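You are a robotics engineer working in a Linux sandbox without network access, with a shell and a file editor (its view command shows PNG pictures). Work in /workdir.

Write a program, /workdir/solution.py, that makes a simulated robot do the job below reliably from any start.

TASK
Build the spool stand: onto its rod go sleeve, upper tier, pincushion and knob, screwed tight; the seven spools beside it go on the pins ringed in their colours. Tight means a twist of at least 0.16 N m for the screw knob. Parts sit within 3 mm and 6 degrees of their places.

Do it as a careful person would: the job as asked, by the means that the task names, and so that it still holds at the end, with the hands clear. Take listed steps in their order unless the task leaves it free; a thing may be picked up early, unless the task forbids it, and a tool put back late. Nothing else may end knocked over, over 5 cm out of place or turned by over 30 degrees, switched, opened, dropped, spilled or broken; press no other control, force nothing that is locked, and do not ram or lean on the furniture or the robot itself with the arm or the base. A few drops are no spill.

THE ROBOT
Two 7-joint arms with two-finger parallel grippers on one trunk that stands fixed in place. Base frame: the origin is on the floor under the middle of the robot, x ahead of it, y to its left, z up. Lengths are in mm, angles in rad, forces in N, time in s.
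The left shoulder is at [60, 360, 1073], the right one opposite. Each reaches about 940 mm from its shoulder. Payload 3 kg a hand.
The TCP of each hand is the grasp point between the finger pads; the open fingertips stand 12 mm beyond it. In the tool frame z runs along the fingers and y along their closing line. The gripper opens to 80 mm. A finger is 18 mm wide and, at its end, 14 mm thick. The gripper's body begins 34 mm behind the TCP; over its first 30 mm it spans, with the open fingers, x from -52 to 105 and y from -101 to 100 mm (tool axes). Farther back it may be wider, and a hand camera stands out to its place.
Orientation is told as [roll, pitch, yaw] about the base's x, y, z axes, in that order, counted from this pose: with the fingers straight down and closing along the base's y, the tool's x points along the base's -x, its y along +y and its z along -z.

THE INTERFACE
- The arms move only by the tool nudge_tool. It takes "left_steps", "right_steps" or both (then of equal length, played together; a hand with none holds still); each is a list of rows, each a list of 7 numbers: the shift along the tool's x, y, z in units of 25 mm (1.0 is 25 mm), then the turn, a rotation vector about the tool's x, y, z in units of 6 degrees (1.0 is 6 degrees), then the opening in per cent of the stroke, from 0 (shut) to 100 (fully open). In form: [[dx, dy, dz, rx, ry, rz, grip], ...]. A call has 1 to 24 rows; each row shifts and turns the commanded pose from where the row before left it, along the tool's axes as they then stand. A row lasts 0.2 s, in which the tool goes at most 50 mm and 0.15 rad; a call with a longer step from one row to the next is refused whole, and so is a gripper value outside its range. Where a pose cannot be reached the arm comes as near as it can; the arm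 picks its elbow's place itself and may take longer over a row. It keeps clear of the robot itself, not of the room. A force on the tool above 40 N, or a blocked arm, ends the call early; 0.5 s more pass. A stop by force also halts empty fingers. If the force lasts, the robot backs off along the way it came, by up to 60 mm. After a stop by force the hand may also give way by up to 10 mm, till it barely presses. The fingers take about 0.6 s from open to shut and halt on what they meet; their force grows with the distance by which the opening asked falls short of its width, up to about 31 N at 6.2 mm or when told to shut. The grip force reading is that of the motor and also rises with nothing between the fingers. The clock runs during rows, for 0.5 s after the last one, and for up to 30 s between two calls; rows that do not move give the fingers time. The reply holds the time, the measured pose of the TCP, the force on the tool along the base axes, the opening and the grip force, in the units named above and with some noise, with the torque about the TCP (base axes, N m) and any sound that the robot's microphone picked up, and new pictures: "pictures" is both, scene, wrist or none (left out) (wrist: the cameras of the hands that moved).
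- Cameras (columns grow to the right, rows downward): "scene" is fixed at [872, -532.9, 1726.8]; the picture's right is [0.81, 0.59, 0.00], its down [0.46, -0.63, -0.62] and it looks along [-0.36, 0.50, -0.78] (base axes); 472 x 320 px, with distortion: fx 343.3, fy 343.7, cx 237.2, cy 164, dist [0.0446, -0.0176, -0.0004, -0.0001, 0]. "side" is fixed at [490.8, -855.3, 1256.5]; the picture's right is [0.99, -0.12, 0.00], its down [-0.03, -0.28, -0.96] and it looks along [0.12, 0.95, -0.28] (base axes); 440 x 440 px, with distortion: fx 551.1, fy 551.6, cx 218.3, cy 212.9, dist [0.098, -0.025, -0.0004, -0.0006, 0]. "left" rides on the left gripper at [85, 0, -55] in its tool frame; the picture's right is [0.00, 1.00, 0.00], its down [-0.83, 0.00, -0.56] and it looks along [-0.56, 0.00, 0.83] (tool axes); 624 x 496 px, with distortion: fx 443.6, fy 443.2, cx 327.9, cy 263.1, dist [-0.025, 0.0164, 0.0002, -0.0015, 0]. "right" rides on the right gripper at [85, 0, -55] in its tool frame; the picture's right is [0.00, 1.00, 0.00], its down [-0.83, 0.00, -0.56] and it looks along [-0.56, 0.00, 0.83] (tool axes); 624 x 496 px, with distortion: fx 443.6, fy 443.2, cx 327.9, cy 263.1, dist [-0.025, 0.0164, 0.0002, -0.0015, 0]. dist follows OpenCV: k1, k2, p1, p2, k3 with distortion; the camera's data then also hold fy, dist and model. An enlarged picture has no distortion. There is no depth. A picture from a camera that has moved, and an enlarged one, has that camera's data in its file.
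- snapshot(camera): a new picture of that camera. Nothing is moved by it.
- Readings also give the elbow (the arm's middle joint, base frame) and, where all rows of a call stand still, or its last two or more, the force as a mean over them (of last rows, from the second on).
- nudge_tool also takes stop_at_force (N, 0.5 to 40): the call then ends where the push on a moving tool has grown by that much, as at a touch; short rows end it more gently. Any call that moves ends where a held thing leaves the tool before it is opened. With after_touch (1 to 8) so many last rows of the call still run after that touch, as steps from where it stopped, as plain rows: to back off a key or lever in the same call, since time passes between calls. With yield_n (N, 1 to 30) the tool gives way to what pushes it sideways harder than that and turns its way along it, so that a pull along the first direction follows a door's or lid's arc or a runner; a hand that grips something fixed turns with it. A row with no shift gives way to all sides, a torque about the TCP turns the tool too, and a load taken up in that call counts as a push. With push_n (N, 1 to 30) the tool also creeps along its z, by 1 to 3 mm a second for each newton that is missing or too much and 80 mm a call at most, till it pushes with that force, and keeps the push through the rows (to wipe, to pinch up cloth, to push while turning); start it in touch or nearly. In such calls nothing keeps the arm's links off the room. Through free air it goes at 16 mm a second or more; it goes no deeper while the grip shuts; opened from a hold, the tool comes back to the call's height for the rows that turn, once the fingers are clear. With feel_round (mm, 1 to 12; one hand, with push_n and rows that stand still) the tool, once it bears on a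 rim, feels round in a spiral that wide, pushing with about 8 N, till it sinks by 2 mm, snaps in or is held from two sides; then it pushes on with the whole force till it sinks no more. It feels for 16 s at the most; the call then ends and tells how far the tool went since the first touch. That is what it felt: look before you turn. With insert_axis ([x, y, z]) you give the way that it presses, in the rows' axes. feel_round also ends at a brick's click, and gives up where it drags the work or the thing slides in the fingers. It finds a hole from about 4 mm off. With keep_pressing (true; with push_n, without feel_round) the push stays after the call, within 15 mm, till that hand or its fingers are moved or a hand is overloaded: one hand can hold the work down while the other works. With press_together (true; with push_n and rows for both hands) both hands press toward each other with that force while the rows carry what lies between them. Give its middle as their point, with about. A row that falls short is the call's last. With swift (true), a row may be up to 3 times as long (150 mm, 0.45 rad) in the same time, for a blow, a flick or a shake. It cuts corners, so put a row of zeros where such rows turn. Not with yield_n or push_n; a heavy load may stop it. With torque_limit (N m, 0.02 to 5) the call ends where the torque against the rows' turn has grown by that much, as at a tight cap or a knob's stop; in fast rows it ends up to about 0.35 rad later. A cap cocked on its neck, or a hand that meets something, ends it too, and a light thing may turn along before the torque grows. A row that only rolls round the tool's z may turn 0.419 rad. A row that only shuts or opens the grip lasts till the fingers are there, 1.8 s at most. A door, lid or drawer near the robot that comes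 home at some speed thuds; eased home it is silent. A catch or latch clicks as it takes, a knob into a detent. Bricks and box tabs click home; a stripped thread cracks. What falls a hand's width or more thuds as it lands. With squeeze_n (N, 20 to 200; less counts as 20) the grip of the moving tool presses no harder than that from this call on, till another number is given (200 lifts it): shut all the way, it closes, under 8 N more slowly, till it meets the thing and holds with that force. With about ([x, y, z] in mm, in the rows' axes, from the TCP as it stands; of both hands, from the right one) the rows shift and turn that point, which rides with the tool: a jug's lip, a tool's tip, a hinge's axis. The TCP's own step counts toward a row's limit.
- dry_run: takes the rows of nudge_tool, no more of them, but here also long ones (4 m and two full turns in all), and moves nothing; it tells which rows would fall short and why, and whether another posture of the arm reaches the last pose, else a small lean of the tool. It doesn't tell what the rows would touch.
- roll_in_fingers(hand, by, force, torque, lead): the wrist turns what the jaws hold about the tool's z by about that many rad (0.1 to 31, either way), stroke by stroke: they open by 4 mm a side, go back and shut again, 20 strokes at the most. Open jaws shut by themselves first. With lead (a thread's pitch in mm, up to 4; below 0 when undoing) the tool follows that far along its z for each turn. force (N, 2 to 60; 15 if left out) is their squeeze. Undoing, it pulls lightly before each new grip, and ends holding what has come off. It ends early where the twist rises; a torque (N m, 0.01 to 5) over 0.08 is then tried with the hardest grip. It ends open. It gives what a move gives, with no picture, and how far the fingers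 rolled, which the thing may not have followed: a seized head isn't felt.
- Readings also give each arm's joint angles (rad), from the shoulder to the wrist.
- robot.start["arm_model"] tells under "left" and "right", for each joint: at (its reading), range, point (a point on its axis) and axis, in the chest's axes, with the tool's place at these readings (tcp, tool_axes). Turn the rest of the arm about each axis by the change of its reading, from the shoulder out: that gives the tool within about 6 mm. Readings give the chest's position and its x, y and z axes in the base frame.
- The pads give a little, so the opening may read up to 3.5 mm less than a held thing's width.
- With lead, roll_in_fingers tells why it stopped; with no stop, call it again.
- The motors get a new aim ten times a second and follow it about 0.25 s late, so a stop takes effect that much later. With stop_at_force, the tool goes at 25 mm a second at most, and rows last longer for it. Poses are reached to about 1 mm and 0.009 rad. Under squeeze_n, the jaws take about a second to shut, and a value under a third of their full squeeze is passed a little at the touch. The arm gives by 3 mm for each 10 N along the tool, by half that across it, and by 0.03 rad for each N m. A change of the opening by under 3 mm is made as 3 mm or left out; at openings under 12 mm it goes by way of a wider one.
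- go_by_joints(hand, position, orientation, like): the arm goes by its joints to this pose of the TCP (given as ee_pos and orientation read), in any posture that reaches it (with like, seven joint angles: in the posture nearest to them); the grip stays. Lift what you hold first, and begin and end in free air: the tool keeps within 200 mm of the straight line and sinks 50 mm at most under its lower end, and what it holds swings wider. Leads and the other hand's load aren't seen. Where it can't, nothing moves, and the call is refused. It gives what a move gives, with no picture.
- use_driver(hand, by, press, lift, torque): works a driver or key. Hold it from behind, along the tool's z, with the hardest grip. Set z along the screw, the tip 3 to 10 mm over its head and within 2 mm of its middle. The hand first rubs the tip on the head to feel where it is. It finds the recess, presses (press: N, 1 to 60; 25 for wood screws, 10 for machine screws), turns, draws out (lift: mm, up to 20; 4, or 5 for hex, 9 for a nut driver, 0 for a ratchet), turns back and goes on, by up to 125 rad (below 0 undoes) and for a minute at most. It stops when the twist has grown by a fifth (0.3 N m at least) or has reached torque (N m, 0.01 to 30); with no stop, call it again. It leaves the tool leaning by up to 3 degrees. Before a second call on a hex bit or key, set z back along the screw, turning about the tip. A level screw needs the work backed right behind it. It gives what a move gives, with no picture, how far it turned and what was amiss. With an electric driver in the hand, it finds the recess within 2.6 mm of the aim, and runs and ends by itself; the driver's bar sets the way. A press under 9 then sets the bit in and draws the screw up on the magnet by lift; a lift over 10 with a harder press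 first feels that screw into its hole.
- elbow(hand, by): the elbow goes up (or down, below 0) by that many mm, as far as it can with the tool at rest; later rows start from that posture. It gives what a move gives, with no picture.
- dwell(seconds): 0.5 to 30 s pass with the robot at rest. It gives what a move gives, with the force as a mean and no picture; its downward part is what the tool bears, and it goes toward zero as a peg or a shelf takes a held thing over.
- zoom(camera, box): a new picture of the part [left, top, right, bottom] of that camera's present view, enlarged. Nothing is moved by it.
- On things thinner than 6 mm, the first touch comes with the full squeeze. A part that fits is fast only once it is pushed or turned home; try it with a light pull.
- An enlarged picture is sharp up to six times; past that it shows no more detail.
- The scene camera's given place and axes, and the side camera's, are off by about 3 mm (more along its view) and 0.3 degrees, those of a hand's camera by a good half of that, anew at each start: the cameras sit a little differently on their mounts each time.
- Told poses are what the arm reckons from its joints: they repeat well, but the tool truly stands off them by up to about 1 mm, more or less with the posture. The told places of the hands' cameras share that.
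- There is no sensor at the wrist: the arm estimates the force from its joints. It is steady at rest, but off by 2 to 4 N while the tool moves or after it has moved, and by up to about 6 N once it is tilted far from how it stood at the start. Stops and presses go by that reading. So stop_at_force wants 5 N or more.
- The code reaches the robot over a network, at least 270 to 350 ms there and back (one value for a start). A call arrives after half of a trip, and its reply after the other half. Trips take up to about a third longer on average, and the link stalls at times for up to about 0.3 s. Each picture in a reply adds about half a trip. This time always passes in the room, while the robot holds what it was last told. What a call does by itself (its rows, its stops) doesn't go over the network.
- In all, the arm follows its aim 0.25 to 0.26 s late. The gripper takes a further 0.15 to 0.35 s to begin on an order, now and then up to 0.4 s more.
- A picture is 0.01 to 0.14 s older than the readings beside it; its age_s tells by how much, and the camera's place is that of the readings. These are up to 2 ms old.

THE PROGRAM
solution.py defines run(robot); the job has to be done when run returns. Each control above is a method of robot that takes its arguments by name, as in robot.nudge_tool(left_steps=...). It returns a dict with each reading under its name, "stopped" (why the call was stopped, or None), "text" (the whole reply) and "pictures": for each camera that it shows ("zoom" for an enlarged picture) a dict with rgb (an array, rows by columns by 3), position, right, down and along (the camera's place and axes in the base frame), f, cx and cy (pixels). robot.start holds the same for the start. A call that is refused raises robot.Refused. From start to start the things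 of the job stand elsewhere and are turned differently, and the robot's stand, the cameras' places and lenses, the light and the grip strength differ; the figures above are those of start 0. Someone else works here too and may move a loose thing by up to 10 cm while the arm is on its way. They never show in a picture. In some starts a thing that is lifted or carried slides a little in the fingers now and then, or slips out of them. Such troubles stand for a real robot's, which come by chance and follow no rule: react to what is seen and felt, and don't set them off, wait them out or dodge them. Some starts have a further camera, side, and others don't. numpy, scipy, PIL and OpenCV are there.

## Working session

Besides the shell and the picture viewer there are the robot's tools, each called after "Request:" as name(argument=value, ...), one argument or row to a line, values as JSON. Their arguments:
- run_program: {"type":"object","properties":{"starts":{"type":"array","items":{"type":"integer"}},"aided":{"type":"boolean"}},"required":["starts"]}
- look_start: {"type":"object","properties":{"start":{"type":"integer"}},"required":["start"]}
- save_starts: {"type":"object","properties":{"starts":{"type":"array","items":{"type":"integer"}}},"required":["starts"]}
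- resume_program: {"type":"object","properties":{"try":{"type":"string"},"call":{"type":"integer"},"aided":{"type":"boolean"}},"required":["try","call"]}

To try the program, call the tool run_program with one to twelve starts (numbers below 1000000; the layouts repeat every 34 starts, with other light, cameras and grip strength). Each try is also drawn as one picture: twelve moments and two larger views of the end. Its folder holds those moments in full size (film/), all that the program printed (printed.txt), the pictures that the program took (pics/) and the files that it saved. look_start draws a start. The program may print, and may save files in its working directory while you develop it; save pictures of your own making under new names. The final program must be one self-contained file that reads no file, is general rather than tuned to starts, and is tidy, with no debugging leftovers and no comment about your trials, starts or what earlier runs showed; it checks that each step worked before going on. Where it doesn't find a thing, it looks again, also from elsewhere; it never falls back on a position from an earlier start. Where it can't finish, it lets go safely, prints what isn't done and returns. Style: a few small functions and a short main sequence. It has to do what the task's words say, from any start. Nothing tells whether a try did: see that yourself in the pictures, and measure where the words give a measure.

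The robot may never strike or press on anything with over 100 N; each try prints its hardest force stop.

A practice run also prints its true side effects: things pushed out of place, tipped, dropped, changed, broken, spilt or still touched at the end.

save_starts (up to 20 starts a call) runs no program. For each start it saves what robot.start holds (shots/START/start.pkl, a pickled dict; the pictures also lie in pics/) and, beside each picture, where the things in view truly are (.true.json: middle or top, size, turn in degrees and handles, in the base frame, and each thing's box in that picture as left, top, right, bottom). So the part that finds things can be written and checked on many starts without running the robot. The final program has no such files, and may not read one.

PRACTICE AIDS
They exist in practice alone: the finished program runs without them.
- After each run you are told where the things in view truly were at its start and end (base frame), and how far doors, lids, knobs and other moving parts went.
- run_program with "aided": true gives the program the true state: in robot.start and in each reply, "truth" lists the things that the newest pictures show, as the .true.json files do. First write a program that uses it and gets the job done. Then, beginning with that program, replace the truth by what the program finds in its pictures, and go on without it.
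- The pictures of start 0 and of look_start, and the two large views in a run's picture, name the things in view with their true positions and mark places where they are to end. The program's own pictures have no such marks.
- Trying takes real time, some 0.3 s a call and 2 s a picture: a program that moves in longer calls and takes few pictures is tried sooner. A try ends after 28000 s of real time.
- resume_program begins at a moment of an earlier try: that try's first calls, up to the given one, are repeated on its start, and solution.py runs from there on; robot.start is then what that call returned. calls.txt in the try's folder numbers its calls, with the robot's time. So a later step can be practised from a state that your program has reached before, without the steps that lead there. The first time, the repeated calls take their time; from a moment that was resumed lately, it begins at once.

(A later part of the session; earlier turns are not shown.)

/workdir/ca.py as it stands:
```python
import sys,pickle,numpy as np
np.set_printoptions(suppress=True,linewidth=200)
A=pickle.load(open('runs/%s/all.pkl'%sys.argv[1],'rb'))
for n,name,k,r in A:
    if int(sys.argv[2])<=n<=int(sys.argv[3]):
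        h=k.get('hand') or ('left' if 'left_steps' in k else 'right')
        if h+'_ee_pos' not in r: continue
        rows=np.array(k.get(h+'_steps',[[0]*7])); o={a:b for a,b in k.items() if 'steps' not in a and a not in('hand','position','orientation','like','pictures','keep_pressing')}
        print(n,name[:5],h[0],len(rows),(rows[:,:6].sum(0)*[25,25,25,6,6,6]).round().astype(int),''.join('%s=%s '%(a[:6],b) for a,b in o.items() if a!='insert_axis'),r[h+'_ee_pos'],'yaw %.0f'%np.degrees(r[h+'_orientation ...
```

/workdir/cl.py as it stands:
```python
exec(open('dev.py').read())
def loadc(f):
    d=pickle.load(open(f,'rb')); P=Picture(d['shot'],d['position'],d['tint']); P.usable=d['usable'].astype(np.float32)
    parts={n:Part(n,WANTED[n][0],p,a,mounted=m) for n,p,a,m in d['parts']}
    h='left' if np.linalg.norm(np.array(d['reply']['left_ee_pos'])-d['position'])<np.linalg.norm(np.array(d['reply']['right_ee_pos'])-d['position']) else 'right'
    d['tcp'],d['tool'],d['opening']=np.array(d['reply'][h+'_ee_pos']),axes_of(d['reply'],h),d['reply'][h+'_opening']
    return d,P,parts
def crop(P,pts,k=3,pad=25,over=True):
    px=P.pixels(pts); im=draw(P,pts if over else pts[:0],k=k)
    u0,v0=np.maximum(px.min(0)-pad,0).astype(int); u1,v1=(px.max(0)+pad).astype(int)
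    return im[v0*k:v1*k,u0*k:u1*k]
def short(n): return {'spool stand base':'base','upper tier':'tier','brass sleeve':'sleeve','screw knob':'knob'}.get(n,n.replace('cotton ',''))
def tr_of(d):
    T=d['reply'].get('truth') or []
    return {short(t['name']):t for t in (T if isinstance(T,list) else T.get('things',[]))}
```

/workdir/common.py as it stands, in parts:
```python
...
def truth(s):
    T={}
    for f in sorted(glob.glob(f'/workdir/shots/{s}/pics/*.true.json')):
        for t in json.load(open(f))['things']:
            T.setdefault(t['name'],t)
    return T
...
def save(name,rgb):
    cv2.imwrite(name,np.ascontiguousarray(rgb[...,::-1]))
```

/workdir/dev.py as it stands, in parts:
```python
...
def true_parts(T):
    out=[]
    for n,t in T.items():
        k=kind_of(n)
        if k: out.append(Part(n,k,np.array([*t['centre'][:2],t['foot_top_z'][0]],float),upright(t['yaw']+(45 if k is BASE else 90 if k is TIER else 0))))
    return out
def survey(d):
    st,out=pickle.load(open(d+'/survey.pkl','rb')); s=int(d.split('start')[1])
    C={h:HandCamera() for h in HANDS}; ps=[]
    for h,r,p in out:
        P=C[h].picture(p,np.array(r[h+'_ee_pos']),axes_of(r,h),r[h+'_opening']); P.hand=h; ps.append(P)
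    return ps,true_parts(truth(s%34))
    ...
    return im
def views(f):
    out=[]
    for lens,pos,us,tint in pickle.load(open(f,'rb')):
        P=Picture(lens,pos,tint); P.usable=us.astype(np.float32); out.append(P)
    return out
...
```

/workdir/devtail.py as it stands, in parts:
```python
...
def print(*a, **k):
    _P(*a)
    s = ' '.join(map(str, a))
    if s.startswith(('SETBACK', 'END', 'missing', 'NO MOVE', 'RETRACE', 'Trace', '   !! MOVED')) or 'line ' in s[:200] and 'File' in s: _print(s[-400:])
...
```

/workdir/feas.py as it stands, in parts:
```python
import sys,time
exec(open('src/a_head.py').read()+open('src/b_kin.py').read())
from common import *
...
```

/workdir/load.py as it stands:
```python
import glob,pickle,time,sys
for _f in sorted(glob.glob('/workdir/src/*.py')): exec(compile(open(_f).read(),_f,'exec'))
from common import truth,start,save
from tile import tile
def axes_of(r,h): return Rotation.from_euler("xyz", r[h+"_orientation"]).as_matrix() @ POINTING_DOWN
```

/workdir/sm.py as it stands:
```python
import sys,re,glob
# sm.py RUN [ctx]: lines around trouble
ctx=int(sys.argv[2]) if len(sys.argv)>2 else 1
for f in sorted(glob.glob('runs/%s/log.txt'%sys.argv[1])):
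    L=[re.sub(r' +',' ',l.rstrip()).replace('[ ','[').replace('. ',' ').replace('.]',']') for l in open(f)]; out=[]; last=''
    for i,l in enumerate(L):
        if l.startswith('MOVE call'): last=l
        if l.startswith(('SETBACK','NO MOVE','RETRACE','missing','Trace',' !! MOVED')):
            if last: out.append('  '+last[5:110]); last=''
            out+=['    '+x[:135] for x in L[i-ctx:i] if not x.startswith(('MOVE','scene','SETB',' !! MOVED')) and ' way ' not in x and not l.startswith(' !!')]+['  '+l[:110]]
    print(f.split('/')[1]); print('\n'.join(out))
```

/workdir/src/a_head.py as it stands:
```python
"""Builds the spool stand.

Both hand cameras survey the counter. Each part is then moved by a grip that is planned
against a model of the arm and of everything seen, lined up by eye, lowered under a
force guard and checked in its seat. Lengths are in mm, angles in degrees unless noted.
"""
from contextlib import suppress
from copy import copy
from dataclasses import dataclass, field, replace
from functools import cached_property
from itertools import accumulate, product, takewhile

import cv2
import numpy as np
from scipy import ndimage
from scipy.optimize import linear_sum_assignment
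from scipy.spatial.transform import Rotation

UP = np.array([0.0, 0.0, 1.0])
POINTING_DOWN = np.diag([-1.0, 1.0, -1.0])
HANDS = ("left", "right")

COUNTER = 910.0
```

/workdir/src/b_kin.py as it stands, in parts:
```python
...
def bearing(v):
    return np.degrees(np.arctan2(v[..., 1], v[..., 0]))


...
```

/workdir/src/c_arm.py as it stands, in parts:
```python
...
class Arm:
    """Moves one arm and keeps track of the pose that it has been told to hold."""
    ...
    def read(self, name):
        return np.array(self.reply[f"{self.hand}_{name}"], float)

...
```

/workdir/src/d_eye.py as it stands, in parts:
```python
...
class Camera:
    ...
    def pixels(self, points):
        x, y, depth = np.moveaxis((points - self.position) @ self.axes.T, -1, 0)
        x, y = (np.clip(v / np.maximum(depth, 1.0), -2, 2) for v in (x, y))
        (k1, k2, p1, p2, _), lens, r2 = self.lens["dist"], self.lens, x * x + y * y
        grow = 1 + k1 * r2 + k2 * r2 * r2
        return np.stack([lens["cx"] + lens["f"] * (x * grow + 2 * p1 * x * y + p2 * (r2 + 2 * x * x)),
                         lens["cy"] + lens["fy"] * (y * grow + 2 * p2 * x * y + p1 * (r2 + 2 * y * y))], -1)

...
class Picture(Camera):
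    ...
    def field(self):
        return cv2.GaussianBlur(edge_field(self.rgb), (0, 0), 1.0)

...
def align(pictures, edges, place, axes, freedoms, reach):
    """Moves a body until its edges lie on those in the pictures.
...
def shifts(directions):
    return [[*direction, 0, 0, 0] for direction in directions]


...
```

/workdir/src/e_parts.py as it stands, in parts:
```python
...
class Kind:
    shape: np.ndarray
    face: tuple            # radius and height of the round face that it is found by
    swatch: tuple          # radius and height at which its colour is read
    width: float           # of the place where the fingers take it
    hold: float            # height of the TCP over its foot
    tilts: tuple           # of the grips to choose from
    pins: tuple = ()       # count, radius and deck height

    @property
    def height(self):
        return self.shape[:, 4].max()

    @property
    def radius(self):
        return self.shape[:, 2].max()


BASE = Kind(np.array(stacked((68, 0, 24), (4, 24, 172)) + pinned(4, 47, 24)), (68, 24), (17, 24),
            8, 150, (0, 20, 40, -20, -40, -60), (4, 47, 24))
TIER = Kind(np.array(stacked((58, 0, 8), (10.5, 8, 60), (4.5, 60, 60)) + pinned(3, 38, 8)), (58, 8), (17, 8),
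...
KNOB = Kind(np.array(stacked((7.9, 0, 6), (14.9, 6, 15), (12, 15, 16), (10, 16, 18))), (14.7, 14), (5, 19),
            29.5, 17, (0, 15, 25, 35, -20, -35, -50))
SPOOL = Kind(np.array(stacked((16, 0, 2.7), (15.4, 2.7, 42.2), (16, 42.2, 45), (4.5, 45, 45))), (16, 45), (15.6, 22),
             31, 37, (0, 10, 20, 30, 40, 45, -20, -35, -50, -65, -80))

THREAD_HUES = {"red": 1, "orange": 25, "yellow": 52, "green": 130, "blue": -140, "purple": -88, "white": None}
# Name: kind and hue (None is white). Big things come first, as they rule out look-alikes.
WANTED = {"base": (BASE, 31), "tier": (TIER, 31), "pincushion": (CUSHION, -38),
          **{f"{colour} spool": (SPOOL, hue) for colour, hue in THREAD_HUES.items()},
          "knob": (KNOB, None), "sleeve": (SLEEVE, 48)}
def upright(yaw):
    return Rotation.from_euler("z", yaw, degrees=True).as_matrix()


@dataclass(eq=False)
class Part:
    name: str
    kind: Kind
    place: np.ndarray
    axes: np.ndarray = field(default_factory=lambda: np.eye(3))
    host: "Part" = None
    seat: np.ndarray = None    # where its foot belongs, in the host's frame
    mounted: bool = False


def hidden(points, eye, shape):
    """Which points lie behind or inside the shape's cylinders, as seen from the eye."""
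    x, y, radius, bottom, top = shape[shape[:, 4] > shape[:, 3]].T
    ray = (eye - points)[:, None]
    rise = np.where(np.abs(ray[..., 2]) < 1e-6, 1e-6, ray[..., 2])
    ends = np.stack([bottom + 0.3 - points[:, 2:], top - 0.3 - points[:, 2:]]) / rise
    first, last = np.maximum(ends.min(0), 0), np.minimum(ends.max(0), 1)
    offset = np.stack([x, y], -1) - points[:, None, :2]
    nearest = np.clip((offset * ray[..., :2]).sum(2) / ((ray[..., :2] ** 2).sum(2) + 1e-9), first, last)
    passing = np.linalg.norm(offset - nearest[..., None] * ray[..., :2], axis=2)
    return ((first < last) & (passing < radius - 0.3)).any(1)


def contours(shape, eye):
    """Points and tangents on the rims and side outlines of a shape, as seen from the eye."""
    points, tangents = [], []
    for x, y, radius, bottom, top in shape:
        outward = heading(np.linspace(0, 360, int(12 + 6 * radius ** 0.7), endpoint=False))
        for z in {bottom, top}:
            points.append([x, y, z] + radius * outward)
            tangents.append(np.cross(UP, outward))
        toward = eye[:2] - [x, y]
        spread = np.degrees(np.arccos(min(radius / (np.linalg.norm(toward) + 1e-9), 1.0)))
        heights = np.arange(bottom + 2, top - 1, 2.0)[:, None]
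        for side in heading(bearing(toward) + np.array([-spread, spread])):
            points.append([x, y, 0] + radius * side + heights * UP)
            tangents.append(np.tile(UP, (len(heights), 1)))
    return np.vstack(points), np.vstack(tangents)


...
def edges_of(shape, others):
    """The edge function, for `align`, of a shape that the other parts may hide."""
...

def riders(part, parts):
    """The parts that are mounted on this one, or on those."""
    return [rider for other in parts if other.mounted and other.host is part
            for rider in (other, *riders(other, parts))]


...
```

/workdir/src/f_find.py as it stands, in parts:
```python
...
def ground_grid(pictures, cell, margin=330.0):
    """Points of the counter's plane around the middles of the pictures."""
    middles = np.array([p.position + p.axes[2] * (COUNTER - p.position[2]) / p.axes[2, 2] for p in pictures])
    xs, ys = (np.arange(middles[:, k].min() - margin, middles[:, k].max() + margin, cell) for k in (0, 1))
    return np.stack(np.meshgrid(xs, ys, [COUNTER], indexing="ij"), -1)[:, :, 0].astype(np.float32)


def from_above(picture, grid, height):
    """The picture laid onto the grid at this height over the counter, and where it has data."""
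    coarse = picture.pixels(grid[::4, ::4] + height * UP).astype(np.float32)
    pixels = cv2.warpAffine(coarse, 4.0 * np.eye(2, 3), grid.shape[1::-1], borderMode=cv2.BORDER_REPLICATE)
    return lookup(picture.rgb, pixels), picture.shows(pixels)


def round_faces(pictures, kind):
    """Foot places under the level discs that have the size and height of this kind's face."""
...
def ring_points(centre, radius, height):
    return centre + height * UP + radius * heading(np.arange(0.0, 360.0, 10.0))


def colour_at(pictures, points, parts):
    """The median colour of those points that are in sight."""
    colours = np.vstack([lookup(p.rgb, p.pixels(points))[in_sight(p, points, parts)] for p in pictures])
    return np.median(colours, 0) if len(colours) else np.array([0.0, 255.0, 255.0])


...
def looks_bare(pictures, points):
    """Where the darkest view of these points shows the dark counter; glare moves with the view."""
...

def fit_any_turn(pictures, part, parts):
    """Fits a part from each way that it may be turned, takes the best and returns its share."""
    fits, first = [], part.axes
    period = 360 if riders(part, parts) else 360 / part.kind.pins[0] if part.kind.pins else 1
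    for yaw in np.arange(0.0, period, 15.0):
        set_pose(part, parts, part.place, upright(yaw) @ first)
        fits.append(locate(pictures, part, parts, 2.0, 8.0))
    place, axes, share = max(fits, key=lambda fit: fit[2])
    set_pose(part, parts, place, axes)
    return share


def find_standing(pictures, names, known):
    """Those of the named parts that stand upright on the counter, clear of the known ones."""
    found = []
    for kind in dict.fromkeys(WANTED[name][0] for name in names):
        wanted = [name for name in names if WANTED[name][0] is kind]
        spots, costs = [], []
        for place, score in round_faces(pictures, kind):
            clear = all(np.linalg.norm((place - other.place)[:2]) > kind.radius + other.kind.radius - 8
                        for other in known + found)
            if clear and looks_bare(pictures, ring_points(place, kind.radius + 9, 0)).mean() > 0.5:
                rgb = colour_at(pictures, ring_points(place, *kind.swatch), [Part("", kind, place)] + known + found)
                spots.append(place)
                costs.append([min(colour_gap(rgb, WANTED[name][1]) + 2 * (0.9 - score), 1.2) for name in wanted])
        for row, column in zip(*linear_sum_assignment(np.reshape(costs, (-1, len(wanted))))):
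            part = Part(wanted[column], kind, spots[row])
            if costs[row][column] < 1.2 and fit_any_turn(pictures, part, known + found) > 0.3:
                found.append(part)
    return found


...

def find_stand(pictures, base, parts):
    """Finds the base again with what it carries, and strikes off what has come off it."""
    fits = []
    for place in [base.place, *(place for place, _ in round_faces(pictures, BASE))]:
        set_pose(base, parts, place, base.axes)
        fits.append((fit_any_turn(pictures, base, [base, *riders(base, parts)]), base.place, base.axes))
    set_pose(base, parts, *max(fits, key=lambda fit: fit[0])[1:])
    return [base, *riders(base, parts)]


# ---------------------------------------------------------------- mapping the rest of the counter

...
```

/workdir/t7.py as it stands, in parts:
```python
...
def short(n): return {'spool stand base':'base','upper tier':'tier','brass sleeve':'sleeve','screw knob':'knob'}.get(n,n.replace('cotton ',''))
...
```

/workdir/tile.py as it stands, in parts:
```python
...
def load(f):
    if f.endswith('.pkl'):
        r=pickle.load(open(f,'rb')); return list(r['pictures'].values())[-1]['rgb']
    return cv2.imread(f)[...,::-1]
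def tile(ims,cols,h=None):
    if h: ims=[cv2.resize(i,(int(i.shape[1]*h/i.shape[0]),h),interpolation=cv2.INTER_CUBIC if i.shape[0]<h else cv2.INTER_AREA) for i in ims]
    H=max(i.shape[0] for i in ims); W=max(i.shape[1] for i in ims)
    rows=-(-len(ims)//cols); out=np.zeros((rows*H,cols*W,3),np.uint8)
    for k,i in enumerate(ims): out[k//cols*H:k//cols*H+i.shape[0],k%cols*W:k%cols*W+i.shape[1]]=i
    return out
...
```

View /workdir/v/a.png

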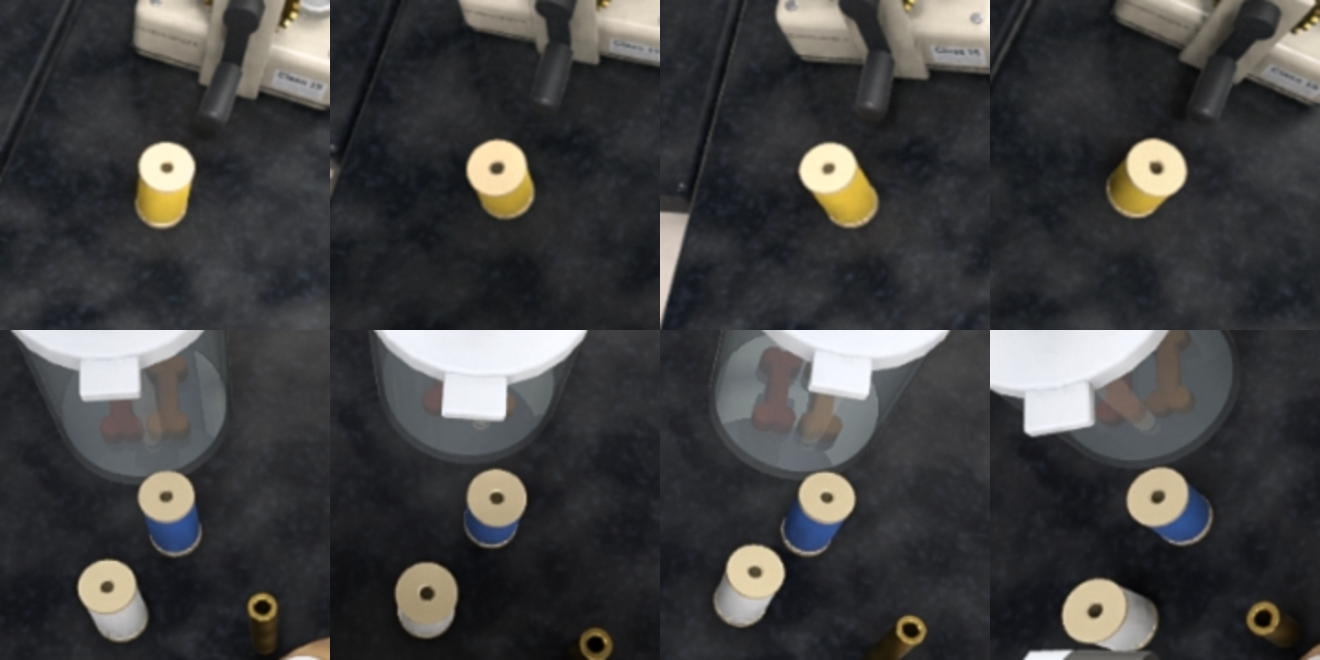

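```bash
cd /workdir; python3 sm.py '017_start[2-6]' 1 | cut -c1-150; python3 sm.py '017_start9' 1;  python3 sm.py '017_start14' 1; python3 sm.py '017_start2[018]' 1; python3 sm.py '017_start31' 1;python3 sm.py '015_start*' 0
```

```text
017_start2
  call 74 yellow spool seat left take [657 314 947 -142 10] leave [632 -126 971 -188 10] cost 6
     96 226s sight yellow spool at [631.7 -124.7 934 ] d [-0.5 0.3 0 ] tilt 0.0 share 0.75 err [-0.3 0.3 0.5] truetilt 0
  RETRACE
  call 168 tier seat right take [608 -250 963 68 45] leave [599 -88 1041 0 45] cost 4
     179 406s sight base at [605 -88.1 910 ] d [0 0 0] tilt 0.0 share 0.00 err [2 -0.1 0 ] truetilt 0
  SETBACK the base is not where it was
017_start4
  call 173 green spool seat left take [740 402 947 -52 10] leave [747 0 1033 -52 10] cost 14
     !! text 183 heard: thud
  SETBACK the left arm was held up on its way
  missing {'green spool'}
017_start5
  call 138 red spool seat right take [635 11 947 15 10] leave [718 -136 971 22 10] cost 2
     141 336s sight red spool at [637 17.9 910 ] d [1.8 6.7 0 ] tilt 0.0 share 0.07 err [-82 -5.1 0.5] truetilt 0
  SETBACK the red spool is not where it was
017_start6
  call 102 white spool seat left take [593 -187 947 -60 20] leave [759 -85 971 -82 20] cost 8
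     117 252s over white spool at [759.4 -85.6 934 ] d [-0.3 -0.3 -35.8] tilt 0.1 share 0.00
  SETBACK the left arm was held up on its way
017_start9

017_start14
  call 113 red spool seat left take [637 182 947 -30 20] leave [773 2 971 -90 20] cost 2
     !! stopped 121 stopped in row 1 (left hand): the held thing left the tool; the commanded pose is now the measured one
  SETBACK the red spool is not in the fingers
  call 153 red spool seat left take [637 181 947 -45 20] leave [775 2 971 -90 20] cost 2
     156 367s sight red spool at [641.7 179.5 910 ] d [4.4 -1.3 0 ] tilt 0.0 share 0.13 err [14.7 -84.5 0.5] truetilt 0
  SETBACK the red spool is not where it was
  call 322 green spool seat left take [701 202 947 0 30] leave [701 -34 1033 0 30] cost 2
     !! stopped 331 stopped in row 4 (left hand): the held thing left the tool; the commanded pose is now the measured one
  SETBACK the left arm was held up on its way
  missing {'green spool'}
017_start20
  call 100 red spool seat left take [637 82 947 -82 30] leave [760 -92 971 -90 30] cost 5
  NO MOVE
017_start21
  call 51 sleeve PARK left take [409 477 956 -22 0] leave [557 502 956 22 0] cost 12
   !! MOVED base [483.0, 371.0, 996.0] -> [537.0, 415.0, 996.0] tilt 0 call 55
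  call 70 sleeve seat left take [562 499 956 -30 -70] leave [489 371 980 0 -70] cost 9
     !! stopped 72 stopped in row 19 (left hand): the force on the tool passed its limit at 66 N (the readings are from after the stop); th
  SETBACK the left arm was held up on its way
  call 199 red spool seat left take [383 514 947 -142 10] leave [491 423 971 38 10] cost 5
  NO MOVE
017_start28
  call 32 knob PARK right take [818 -141 930 -75 -35] leave [600 -364 930 -75 -35] cost 17
     35 91s sight knob at [815.6 -134.7 910 ] d [-0.5 0.7 0 ] tilt 0.0 share 0.28 err [-0.4 0.3 0 ] truetilt 0
  SETBACK the knob is not where it was
  call 117 blue spool seat right take [794 -69 947 30 10] leave [730 -35 971 165 10] cost 12
     138 309s sight blue spool at [729.8 -34.7 934 ] d [0.2 -0.1 0 ] tilt 0.0 share 0.75 err [-0.2 0.3 0.5] truetilt 0
  RETRACE
  call 163 yellow spool seat left take [684 49 947 -45 30] leave [662 -34 971 -45 30] cost 2
     !! stopped 170 stopped in row 5 (left hand): the held thing left the tool; the commanded pose is now the measured one
  SETBACK the left arm was held up on its way
017_start31
  call 32 base PARK right take [793 -84 1060 -15 20] leave [750 -80 1060 8 20] cost 1
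     35 96s sight base at [799.3 -78.1 910 ] d [6.3 5.9 0 ] tilt 0.0 share 0.15 err [-32.7 -68.1 0 ] truetilt 0
  SETBACK the base is not where it was
  call 67 sleeve seat right take [698 -420 956 -112 -70] leave [830 -15 980 -112 -70] cost 10
  NO MOVE
015_start0
  call 274 knob seat left take [606 353 927 0 0] leave [690 30 1087 0 0] cost 5
  SETBACK the left arm was held up on its way
015_start1
  call 281 knob seat right take [643 -392 927 0 0] leave [690 -69 1087 0 0] cost 5
  SETBACK the right arm was held up on its way
015_start2
  call 76 white spool seat left take [823 3 947 30 40] leave [637 -32 971 -98 40] cost 8
  SETBACK the left arm was held up on its way
  call 110 white spool seat left take [823 4 947 30 40] leave [637 -31 971 -98 40] cost 7
  SETBACK the left arm was held up on its way
  call 144 white spool seat left take [823 4 948 30 45] leave [637 -31 972 -98 45] cost 6
   !! MOVED base [599.0, -67.0, 996.0] -> [602.0, -71.0, 1000.0] tilt 3 call 147
   !! MOVED sleeve [599.0, -67.0, 961.0] -> [601.0, -70.0, 965.0] tilt 3 call 147
   !! MOVED base [601.0, -73.0, 1000.0] -> [601.0, -66.0, 996.0] tilt 0 call 156
   !! MOVED sleeve [601.0, -71.0, 965.0] -> [602.0, -67.0, 961.0] tilt 0 call 156
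  call 168 yellow spool seat left take [657 314 947 -142 10] leave [629 -105 971 -188 10] cost 5
  SETBACK no clear way for the left arm
  Traceback (most recent call last):
015_start3
  call 79 white spool seat left take [806 128 947 -82 10] leave [633 -111 971 -195 10] cost 6
  SETBACK no clear way for the left arm
  Traceback (most recent call last):
```

```bash
cd /workdir; python3 ca.py 017_start4 178 185; echo; python3 ca.py 017_start14 119 122; echo; python3 ca.py 017_start14 328 332; echo;  python3 ca.py 017_start28 167 171; echo; python3 ca.py 017_start6 113 120; grep -A3 -B1 "truth\|true" runs/017_start4/printed.txt | head; python3 - <<'E'
exec(open('cl.py').read())
for f in ['runs/017_start4/views_215.pkl']:
    pass
d=pickle.load(open('runs/017_start4/c174_rest.pkl','rb')); T=d['truth']; print(type(T)); print([t for t in (T if isinstance(T,list) else T['things']) if 'green' in t['name']])
E
```

```text
178 nudge l 2 [10  0 54  0  0  0] stop_a=6.0  [739.4, 398.9, 948.0] yaw -53 F [1.8, 1.9, 2.0] T 0.24 op 40.3  
179 nudge l 1 [0 0 0 0 0 0]  [739.4, 398.7, 948.1] yaw -53 F [1.3, 2.1, 1.9] T 0.17 op 30.6  
180 nudge l 5 [-10   0 -54   0   0   0]  [739.1, 398.9, 1003.1] yaw -53 F [-0.7, -0.2, 0.0] T -0.02 op 30.6  
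181 nudge l 1 [0 0 0 0 0 0]  [739.1, 398.9, 1003.2] yaw -53 F [-0.8, 0.1, 0.4] T 0.0 op 30.6  
182 nudge l 6 [ -22    0 -127    0    0    0]  [738.3, 399.4, 1132.4] yaw -53 F [0.5, 0.2, -0.8] T 0.12 op 30.6  
183 nudge l 19 [-318 -237   56    0    0    0]  [742.7, 191.4, 1132.4] yaw -53 F [-0.8, 3.1, -2.4] T -0.04 op 0.0  and): the held thing left the tool; the commanded pose 
184 nudge l 2 [0 0 0 0 0 0]  [742.8, 191.4, 1132.4] yaw -53 F [-0.1, 3.2, -1.8] T 0.12 op 0.0  
185 nudge l 1 [0 0 0 0 0 0]  [742.8, 191.3, 1132.5] yaw -53 F [-0.3, 3.0, -1.9] T 0.1 op 40.0  

119 nudge l 1 [0 0 0 0 0 0]  [635.9, 181.8, 946.8] yaw -30 F [-0.7, 0.7, 0.4] T -0.02 op 31.9  
120 nudge l 5 [-19   0 -52   0   0   0]  [635.9, 181.8, 1001.4] yaw -30 F [-1.0, -0.5, 0.3] T -0.11 op 21.3  
121 nudge l 1 [0 0 0 0 0 0]  [635.9, 181.9, 1001.6] yaw -30 F [-1.1, -0.5, 0.4] T -0.1 op 0.0  nd): the held thing left the tool; the commanded pose i
122 nudge l 2 [0 0 0 0 0 0]  [635.8, 181.8, 1001.5] yaw -30 F [-1.1, -0.5, 0.4] T -0.11 op 0.0  

328 nudge l 1 [0 0 0 0 0 0]  [701.5, 202.8, 946.4] yaw 0 F [0.6, 1.5, -0.3] T -0.05 op 31.6  
329 nudge l 5 [-27   0 -48   0   0   0]  [701.4, 202.9, 1001.4] yaw 0 F [-0.1, 0.7, 0.5] T 0.02 op 31.6  
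330 nudge l 1 [0 0 0 0 0 0]  [701.4, 202.6, 1001.4] yaw 0 F [-0.2, 0.6, 0.6] T 0.01 op 31.6  
331 nudge l 4 [-37   0 -64   0   0   0]  [701.2, 202.7, 1059.5] yaw 0 F [-0.6, 0.8, 0.4] T -0.12 op 0.0  nd): the held thing left the tool; the commanded pose i
332 nudge l 2 [0 0 0 0 0 0]  [701.4, 203.0, 1059.0] yaw 0 F [-0.7, 0.0, 0.1] T -0.04 op 0.0  

167 nudge l 1 [1 0 0 0 0 0]  [683.8, 50.0, 1001.6] yaw -45 F [0.5, 0.5, -0.7] T -0.22 op 40.3  
168 nudge l 2 [27  0 48  0  0  0] stop_a=6.0  [683.9, 50.0, 946.7] yaw -45 F [0.1, 0.1, -0.2] T -0.07 op 40.3  
169 nudge l 1 [0 0 0 0 0 0]  [683.9, 49.9, 947.0] yaw -45 F [-0.3, -0.4, 0.4] T -0.06 op 31.4  
170 nudge l 5 [-27   0 -48   0   0   0]  [683.5, 49.8, 1001.0] yaw -45 F [0.7, 0.9, 0.2] T -0.02 op 0.0  nd): the held thing left the tool; the commanded pose i
171 nudge l 2 [0 0 0 0 0 0]  [683.5, 49.7, 1001.0] yaw -45 F [0.6, 0.8, 0.1] T -0.02 op 0.0  

113 nudge l 1 [0 0 0 0 0 0]  [757.0, -86.5, 1015.2] yaw -83 F [0.4, -0.4, -1.2] T 0.17 op 31.4  
114 nudge l 1 [-1  1  1  0  0  0]  [757.1, -87.4, 1015.0] yaw -83 F [-0.9, 0.4, -0.9] T 0.27 op 31.4  
115 nudge l 1 [3 3 4 0 0 0]  [758.9, -85.8, 1009.7] yaw -83 F [-0.4, -1.2, -1.4] T 0.29 op 31.4  
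116 nudge l 1 [1 1 1 0 0 0]  [760.3, -85.9, 1007.7] yaw -83 F [-2.4, -1.5, 0.1] T 0.22 op 31.4  
117 nudge l 1 [ 1 -1  0  0  0  0]  [759.7, -85.2, 1008.0] yaw -83 F [-2.7, -1.0, -0.6] T 0.14 op 31.4  
118 nudge l 8 [13  0 36  0  0  0] stop_a=6.0  [759.4, -85.8, 972.6] yaw -83 F [-2.0, -1.6, 3.3] T 0.18 op 31.4  
119 nudge l 2 [0 0 0 0 0 0]  [759.4, -85.8, 972.6] yaw -83 F [-2.1, -1.6, 3.3] T 0.18 op 31.4  
120 nudge l 3 [-14   0 -39   0   0   0]  [759.6, -85.2, 1010.2] yaw -83 F [0.2, -0.4, -3.0] T -0.03 op 31.4  
<class 'list'>
[{'name': 'green cotton spool', 'centre': [739.0, 400.0, 932.0], 'size': [32.0, 30.0, 45.0], 'yaw': -119.0, 'tilt': 0, 'foot_top_z': [910.0, 955.0]}]
```

```bash
cd /workdir
for s in 2 5 6 9 27 28; do echo start $s; python3 - <<E
import pickle,numpy as np
A=pickle.load(open('runs/017_start$s/all.pkl','rb'))
i=max(j for j,a in enumerate(A) if a[1]=='roll_in_fingers'); h=A[i][2]['hand']
print(' '.join('%s%.0f:%.2f%s'%('' if 'torque_limit' in k else '.',np.degrees(r[h+'_orientation'][2]),r[h+'_ft_torque'][2],'S' if r['stopped'] else '') for n,name,k,r in A[i:] if h+'_ee_pos' in r))
E
grep -i "knob" runs/017_start$s/printed.txt | head -3; done; ls runs/017_start2 | grep -v pkl; sed -n 1,3p runs/017_start2/calls.txt
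```

```text
start 2
.81:-0.08S .127:-0.05 .127:-0.03 .127:-0.03 123:0.11 120:0.13 116:0.07 112:0.05 109:-0.03 105:0.08 102:0.10 98:0.22 95:0.22 91:0.27 88:0.33 .87:-0.03 .87:-0.05 .87:-0.03 .87:-0.02 .-0:-0.06 .0:-0.08
start 5
.87:-0.05S .132:-0.13 .132:-0.08 .132:-0.08 128:0.07 125:0.25 121:0.25 118:0.16 114:0.19 111:0.37 .110:-0.07 .110:-0.09 .110:-0.14 .110:-0.14 .-0:-0.09 .-0:0.14
start 6
.78:-0.01S .124:0.13 .123:0.12 .123:0.13 120:0.26 117:0.11 113:0.16 110:0.28 106:0.26 102:0.12 98:0.02 95:0.23 92:0.25 88:0.28 85:0.52 .84:0.10 .84:0.06 .84:-0.08 .84:-0.08 .0:0.01 .-0:-0.02
start 9
.80:-0.15S .125:-0.19 .125:-0.30 .125:-0.28 121:-0.08 118:0.18 114:0.16 111:0.08 107:0.06 104:0.03 100:0.08 96:0.09 92:-0.10 90:-0.10S 89:-0.30S 88:-0.36S 87:-0.27S 86:-0.29S 85:-0.18S 85:-0.35S 84:-0.15S 84:-0.28S 83:-0.23S 82:-0.40S .82:-0.24 .82:-0.24 .82:-0.18 .82:-0.18 .-0:-0.24 .0:-0.28
start 27
.73:-0.06S .118:-0.11 .118:-0.03 .118:-0.03 114:-0.25 111:0.02 107:0.16 104:0.07 100:0.09 97:0.04 93:0.09 90:0.07 86:0.11 83:0.36 .82:-0.21 .82:-0.22 .82:-0.01 .82:-0.03 .-0:-0.10 .-0:-0.03
start 28
.81:0.04S .127:0.14 .126:0.17 .126:0.16 123:0.22 120:0.24 116:0.32 113:0.21 109:0.36 105:0.43 102:0.47 .101:0.19 .101:0.19 .101:0.11 .101:0.13 .-0:-0.01 .-0:0.16
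SETBACK the knob is not where it was
calls.txt
film
film.png
log.txt
pics
printed.txt
solution.py
1 2.3 s nudge_tool
2 3.6 s go_by_joints
3 5.5 s nudge_tool
```

```bash
cd /workdir; cp -r src src_v1; python3 - <<'E'
import re
def sub(f,a,b,n=1):
    s=open(f).read(); assert s.count(a)>=1,(f,a); open(f,'w').write(s.replace(a,b) if n==0 else s.replace(a,b,n))
def cut(f,a,b,new):
    s=open(f).read(); i=s.index(a); j=s.index(b,i) if b else len(s); open(f,'w').write(s[:i]+new+s[j:])
f='src/e_parts.py'
sub(f,'''    pins: tuple = ()       # count, radius and deck height

''','''    pins: tuple = ()       # count, radius and deck height

    def __deepcopy__(self, memo):
        return self

''')
sub(f,"8, 150, (0, 20","8, 158, (0, 20")
sub(f,"-20, -35, -50, -65, -80))\n\nTHREAD","-20, -35, -50, -65, -70))\n\nTHREAD")
cut(f,"@dataclass(eq=False)\nclass Part","def hidden(",'''@dataclass(eq=False)
class Part:
    name: str
    kind: Kind
    place: np.ndarray          # of its foot
    axes: np.ndarray = field(default_factory=lambda: np.eye(3))
    host: "Part" = None
    seat: np.ndarray = None    # where its foot belongs, in the host's frame
    riders: list = field(default_factory=list)

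    @property
    def mounted(self):
        return bool(self.host) and self in self.host.riders

    @property
    def lying(self):
        return self.axes[2, 2] < 0.7

    @property
    def middle(self):
        return self.place + self.axes[:, 2] * self.kind.height / 2

    def family(self):
        """The part and all that it carries."""
        return [self, *(part for rider in self.riders for part in rider.family())]

    def put(self, place, axes):
        turn = axes @ self.axes.T
        for rider in self.family()[1:]:
            rider.place, rider.axes = place + turn @ (rider.place - self.place), turn @ rider.axes
        self.place, self.axes = place, axes

    def stand_at(self, place):
        self.put(place, upright(bearing(self.axes[:, 1]) - 90))

    def mount(self):
        self.stand_at(self.host.place + self.host.axes @ self.seat)
        self.host.riders.append(self)

    def whole_shape(self):
        shapes = [part.kind.shape.copy() for part in self.family()]
        for part, shape in zip(self.family(), shapes):
            feet = (part.place + shape[:, :2] @ part.axes[:, :2].T - self.place) @ self.axes
            shape[:, :2], shape[:, 3:] = feet[:, :2], shape[:, 3:] + feet[:, 2:]
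        return np.vstack(shapes)


''')
cut(f,"def riders(part",None,'''def edges_among(part, parts):
    return edges_of(part.whole_shape(), [other for other in parts if other not in part.family()])


def in_view(pictures, part, parts):
    """Whether the pictures show enough of a part's place to tell if it is there."""
    return sum(len(edges_among(part, parts)(picture, part.place, part.axes)[0]) for picture in pictures) >= 40


def locate(pictures, part, parts, reach, swing=2.0):
    """Fits a part, with all that it carries, on the level where it is: place, axes, share."""
    freedoms, reaches = shifts(2 * np.eye(3)[:2]), [reach / 2] * 2
    if part.kind.pins or part.lying:
        about_middle = np.cross(np.radians(2 * UP), part.place - part.middle)
        freedoms, reaches = freedoms + [[*about_middle, *2 * UP]], reaches + [swing / 2] * (swing > 2)
    return align(pictures, edges_among(part, parts), part.place, part.axes, freedoms, reaches)
''')
f='src/f_find.py'
cut(f,"def fit_any_turn","def find_standing",'''def fit_any_turn(pictures, part, parts, reach=2.0):
    """Fits a part from each way that it may be turned, takes the best and returns its share."""
    fits, middle, first = [], part.middle, part.axes
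    period = 180 if part.lying else 360 if part.riders else 360 / part.kind.pins[0] if part.kind.pins else 1
    for yaw in np.arange(0.0, period, 15.0):
        axes = upright(yaw) @ first
        part.put(middle - axes[:, 2] * part.kind.height / 2, axes)
        fits.append(locate(pictures, part, parts, reach, 8.0))
    place, axes, share = max(fits, key=lambda fit: fit[2])
    part.put(place, axes)
    return share


''')
cut(f,"def find_stand(","# ---------------------------------------------------------------- mapping",'''def find_stand(pictures, base):
    """Finds the base again, with what it carries."""
    fits = []
    for place in [base.place, *(place for place, _ in round_faces(pictures, BASE))]:
        base.put(place, base.axes)
        fits.append((fit_any_turn(pictures, base, []), base.place, base.axes))
    base.put(*max(fits, key=lambda fit: fit[0])[1:])
    return base.family()


''')
sub('src/a_head.py','from copy import copy','from copy import copy, deepcopy')
sub('dev.py','def views(f)','def short(n): return {"spool stand base":"base","upper tier":"tier","brass sleeve":"sleeve","screw knob":"knob"}.get(n,n.replace("cotton ",""))\ndef views(f)')
E
cat > t12.py <<'E'
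exec(open('dev.py').read())
V=views('runs/017_start10/views_%s.pkl'%sorted(glob.glob('runs/017_start10/views_*'))[0].split('_')[-1][:-4])
k=[p for p in true_parts(truth(10)) if p.kind is KNOB][0]; print(k.place)
for pl,sc in round_faces(V,KNOB):
    if np.linalg.norm(pl-k.place)<40: print(pl,sc,looks_bare(V,ring_points(pl,KNOB.radius+9,0)).mean(),colour_at(V,ring_points(pl,*KNOB.swatch),[]))
print(locate(V,k,[],2))
print([(p.name,p.place.round()) for p in find_standing(V,list(WANTED),[])])
ims=[]; px=[v.pixels(k.place+15*UP) for v in V]
for i in np.argsort([np.linalg.norm(q-[312,200]) for q in px])[:4]:
    u,v=px[i].astype(int); im=V[i].rgb.clip(0,255).astype(np.uint8); im=np.pad(im,((60,60),(60,60),(0,0)))[v:v+120,u:u+120]
    ims.append(cv2.resize(im,None,fx=2,fy=2))
for run in ('017_start4','017_start14'):
    f=sorted(glob.glob('runs/%s/views_*.pkl'%run),key=lambda f:int(f.split('_')[-1][:-4]))[-1]; V=views(f)
    g=ground_grid(V,2.5); tot=np.stack([np.where(s[...,None],r,np.nan) for r,s in (from_above(v,g,26) for v in V)]); im=np.nan_to_num(np.nanmedian(tot,0))[::-1,::-1].astype(np.uint8)
    ims.append(im[60:300,100:480]); print(g[0,0],g[-1,-1])
save('v/a.png',tile(ims,4,300))
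E
OMP_NUM_THREADS=1 python3 -W ignore t12.py
```

```text
[562.  90. 910.]
[563.01287842  90.91493988 910.        ] 0.7559115668881902 1.0 [251.97957 251.45297 251.49054]
(array([564.61373031,  88.6195256 , 910.        ]), array([[ 0.10452846, -0.9945219 ,  0.        ],
       [ 0.9945219 ,  0.10452846,  0.        ],
       [ 0.        ,  0.        ,  1.        ]]), np.float64(0.26227233979476866))
[('base', array([708.,  38., 910.])), ('tier', array([ 650., -140.,  910.])), ('pincushion', array([ 668., -267.,  910.])), ('yellow spool', array([580., 292., 910.])), ('orange spool', array([639., 151., 910.])), ('red spool', array([653., 263., 910.])), ('green spool', array([682., 353., 910.])), ('purple spool', array([797., 259., 910.])), ('blue spool', array([825., 135., 910.])), ('white spool', array([923., 234., 910.])), ('sleeve', array([604.,  37., 910.]))]
[ 224.79324 -770.0338   910.     ] [1192.2932  754.9662  910.    ]
[ 191.3808  -706.96985  910.     ] [1193.8809   823.03015  910.     ]
```

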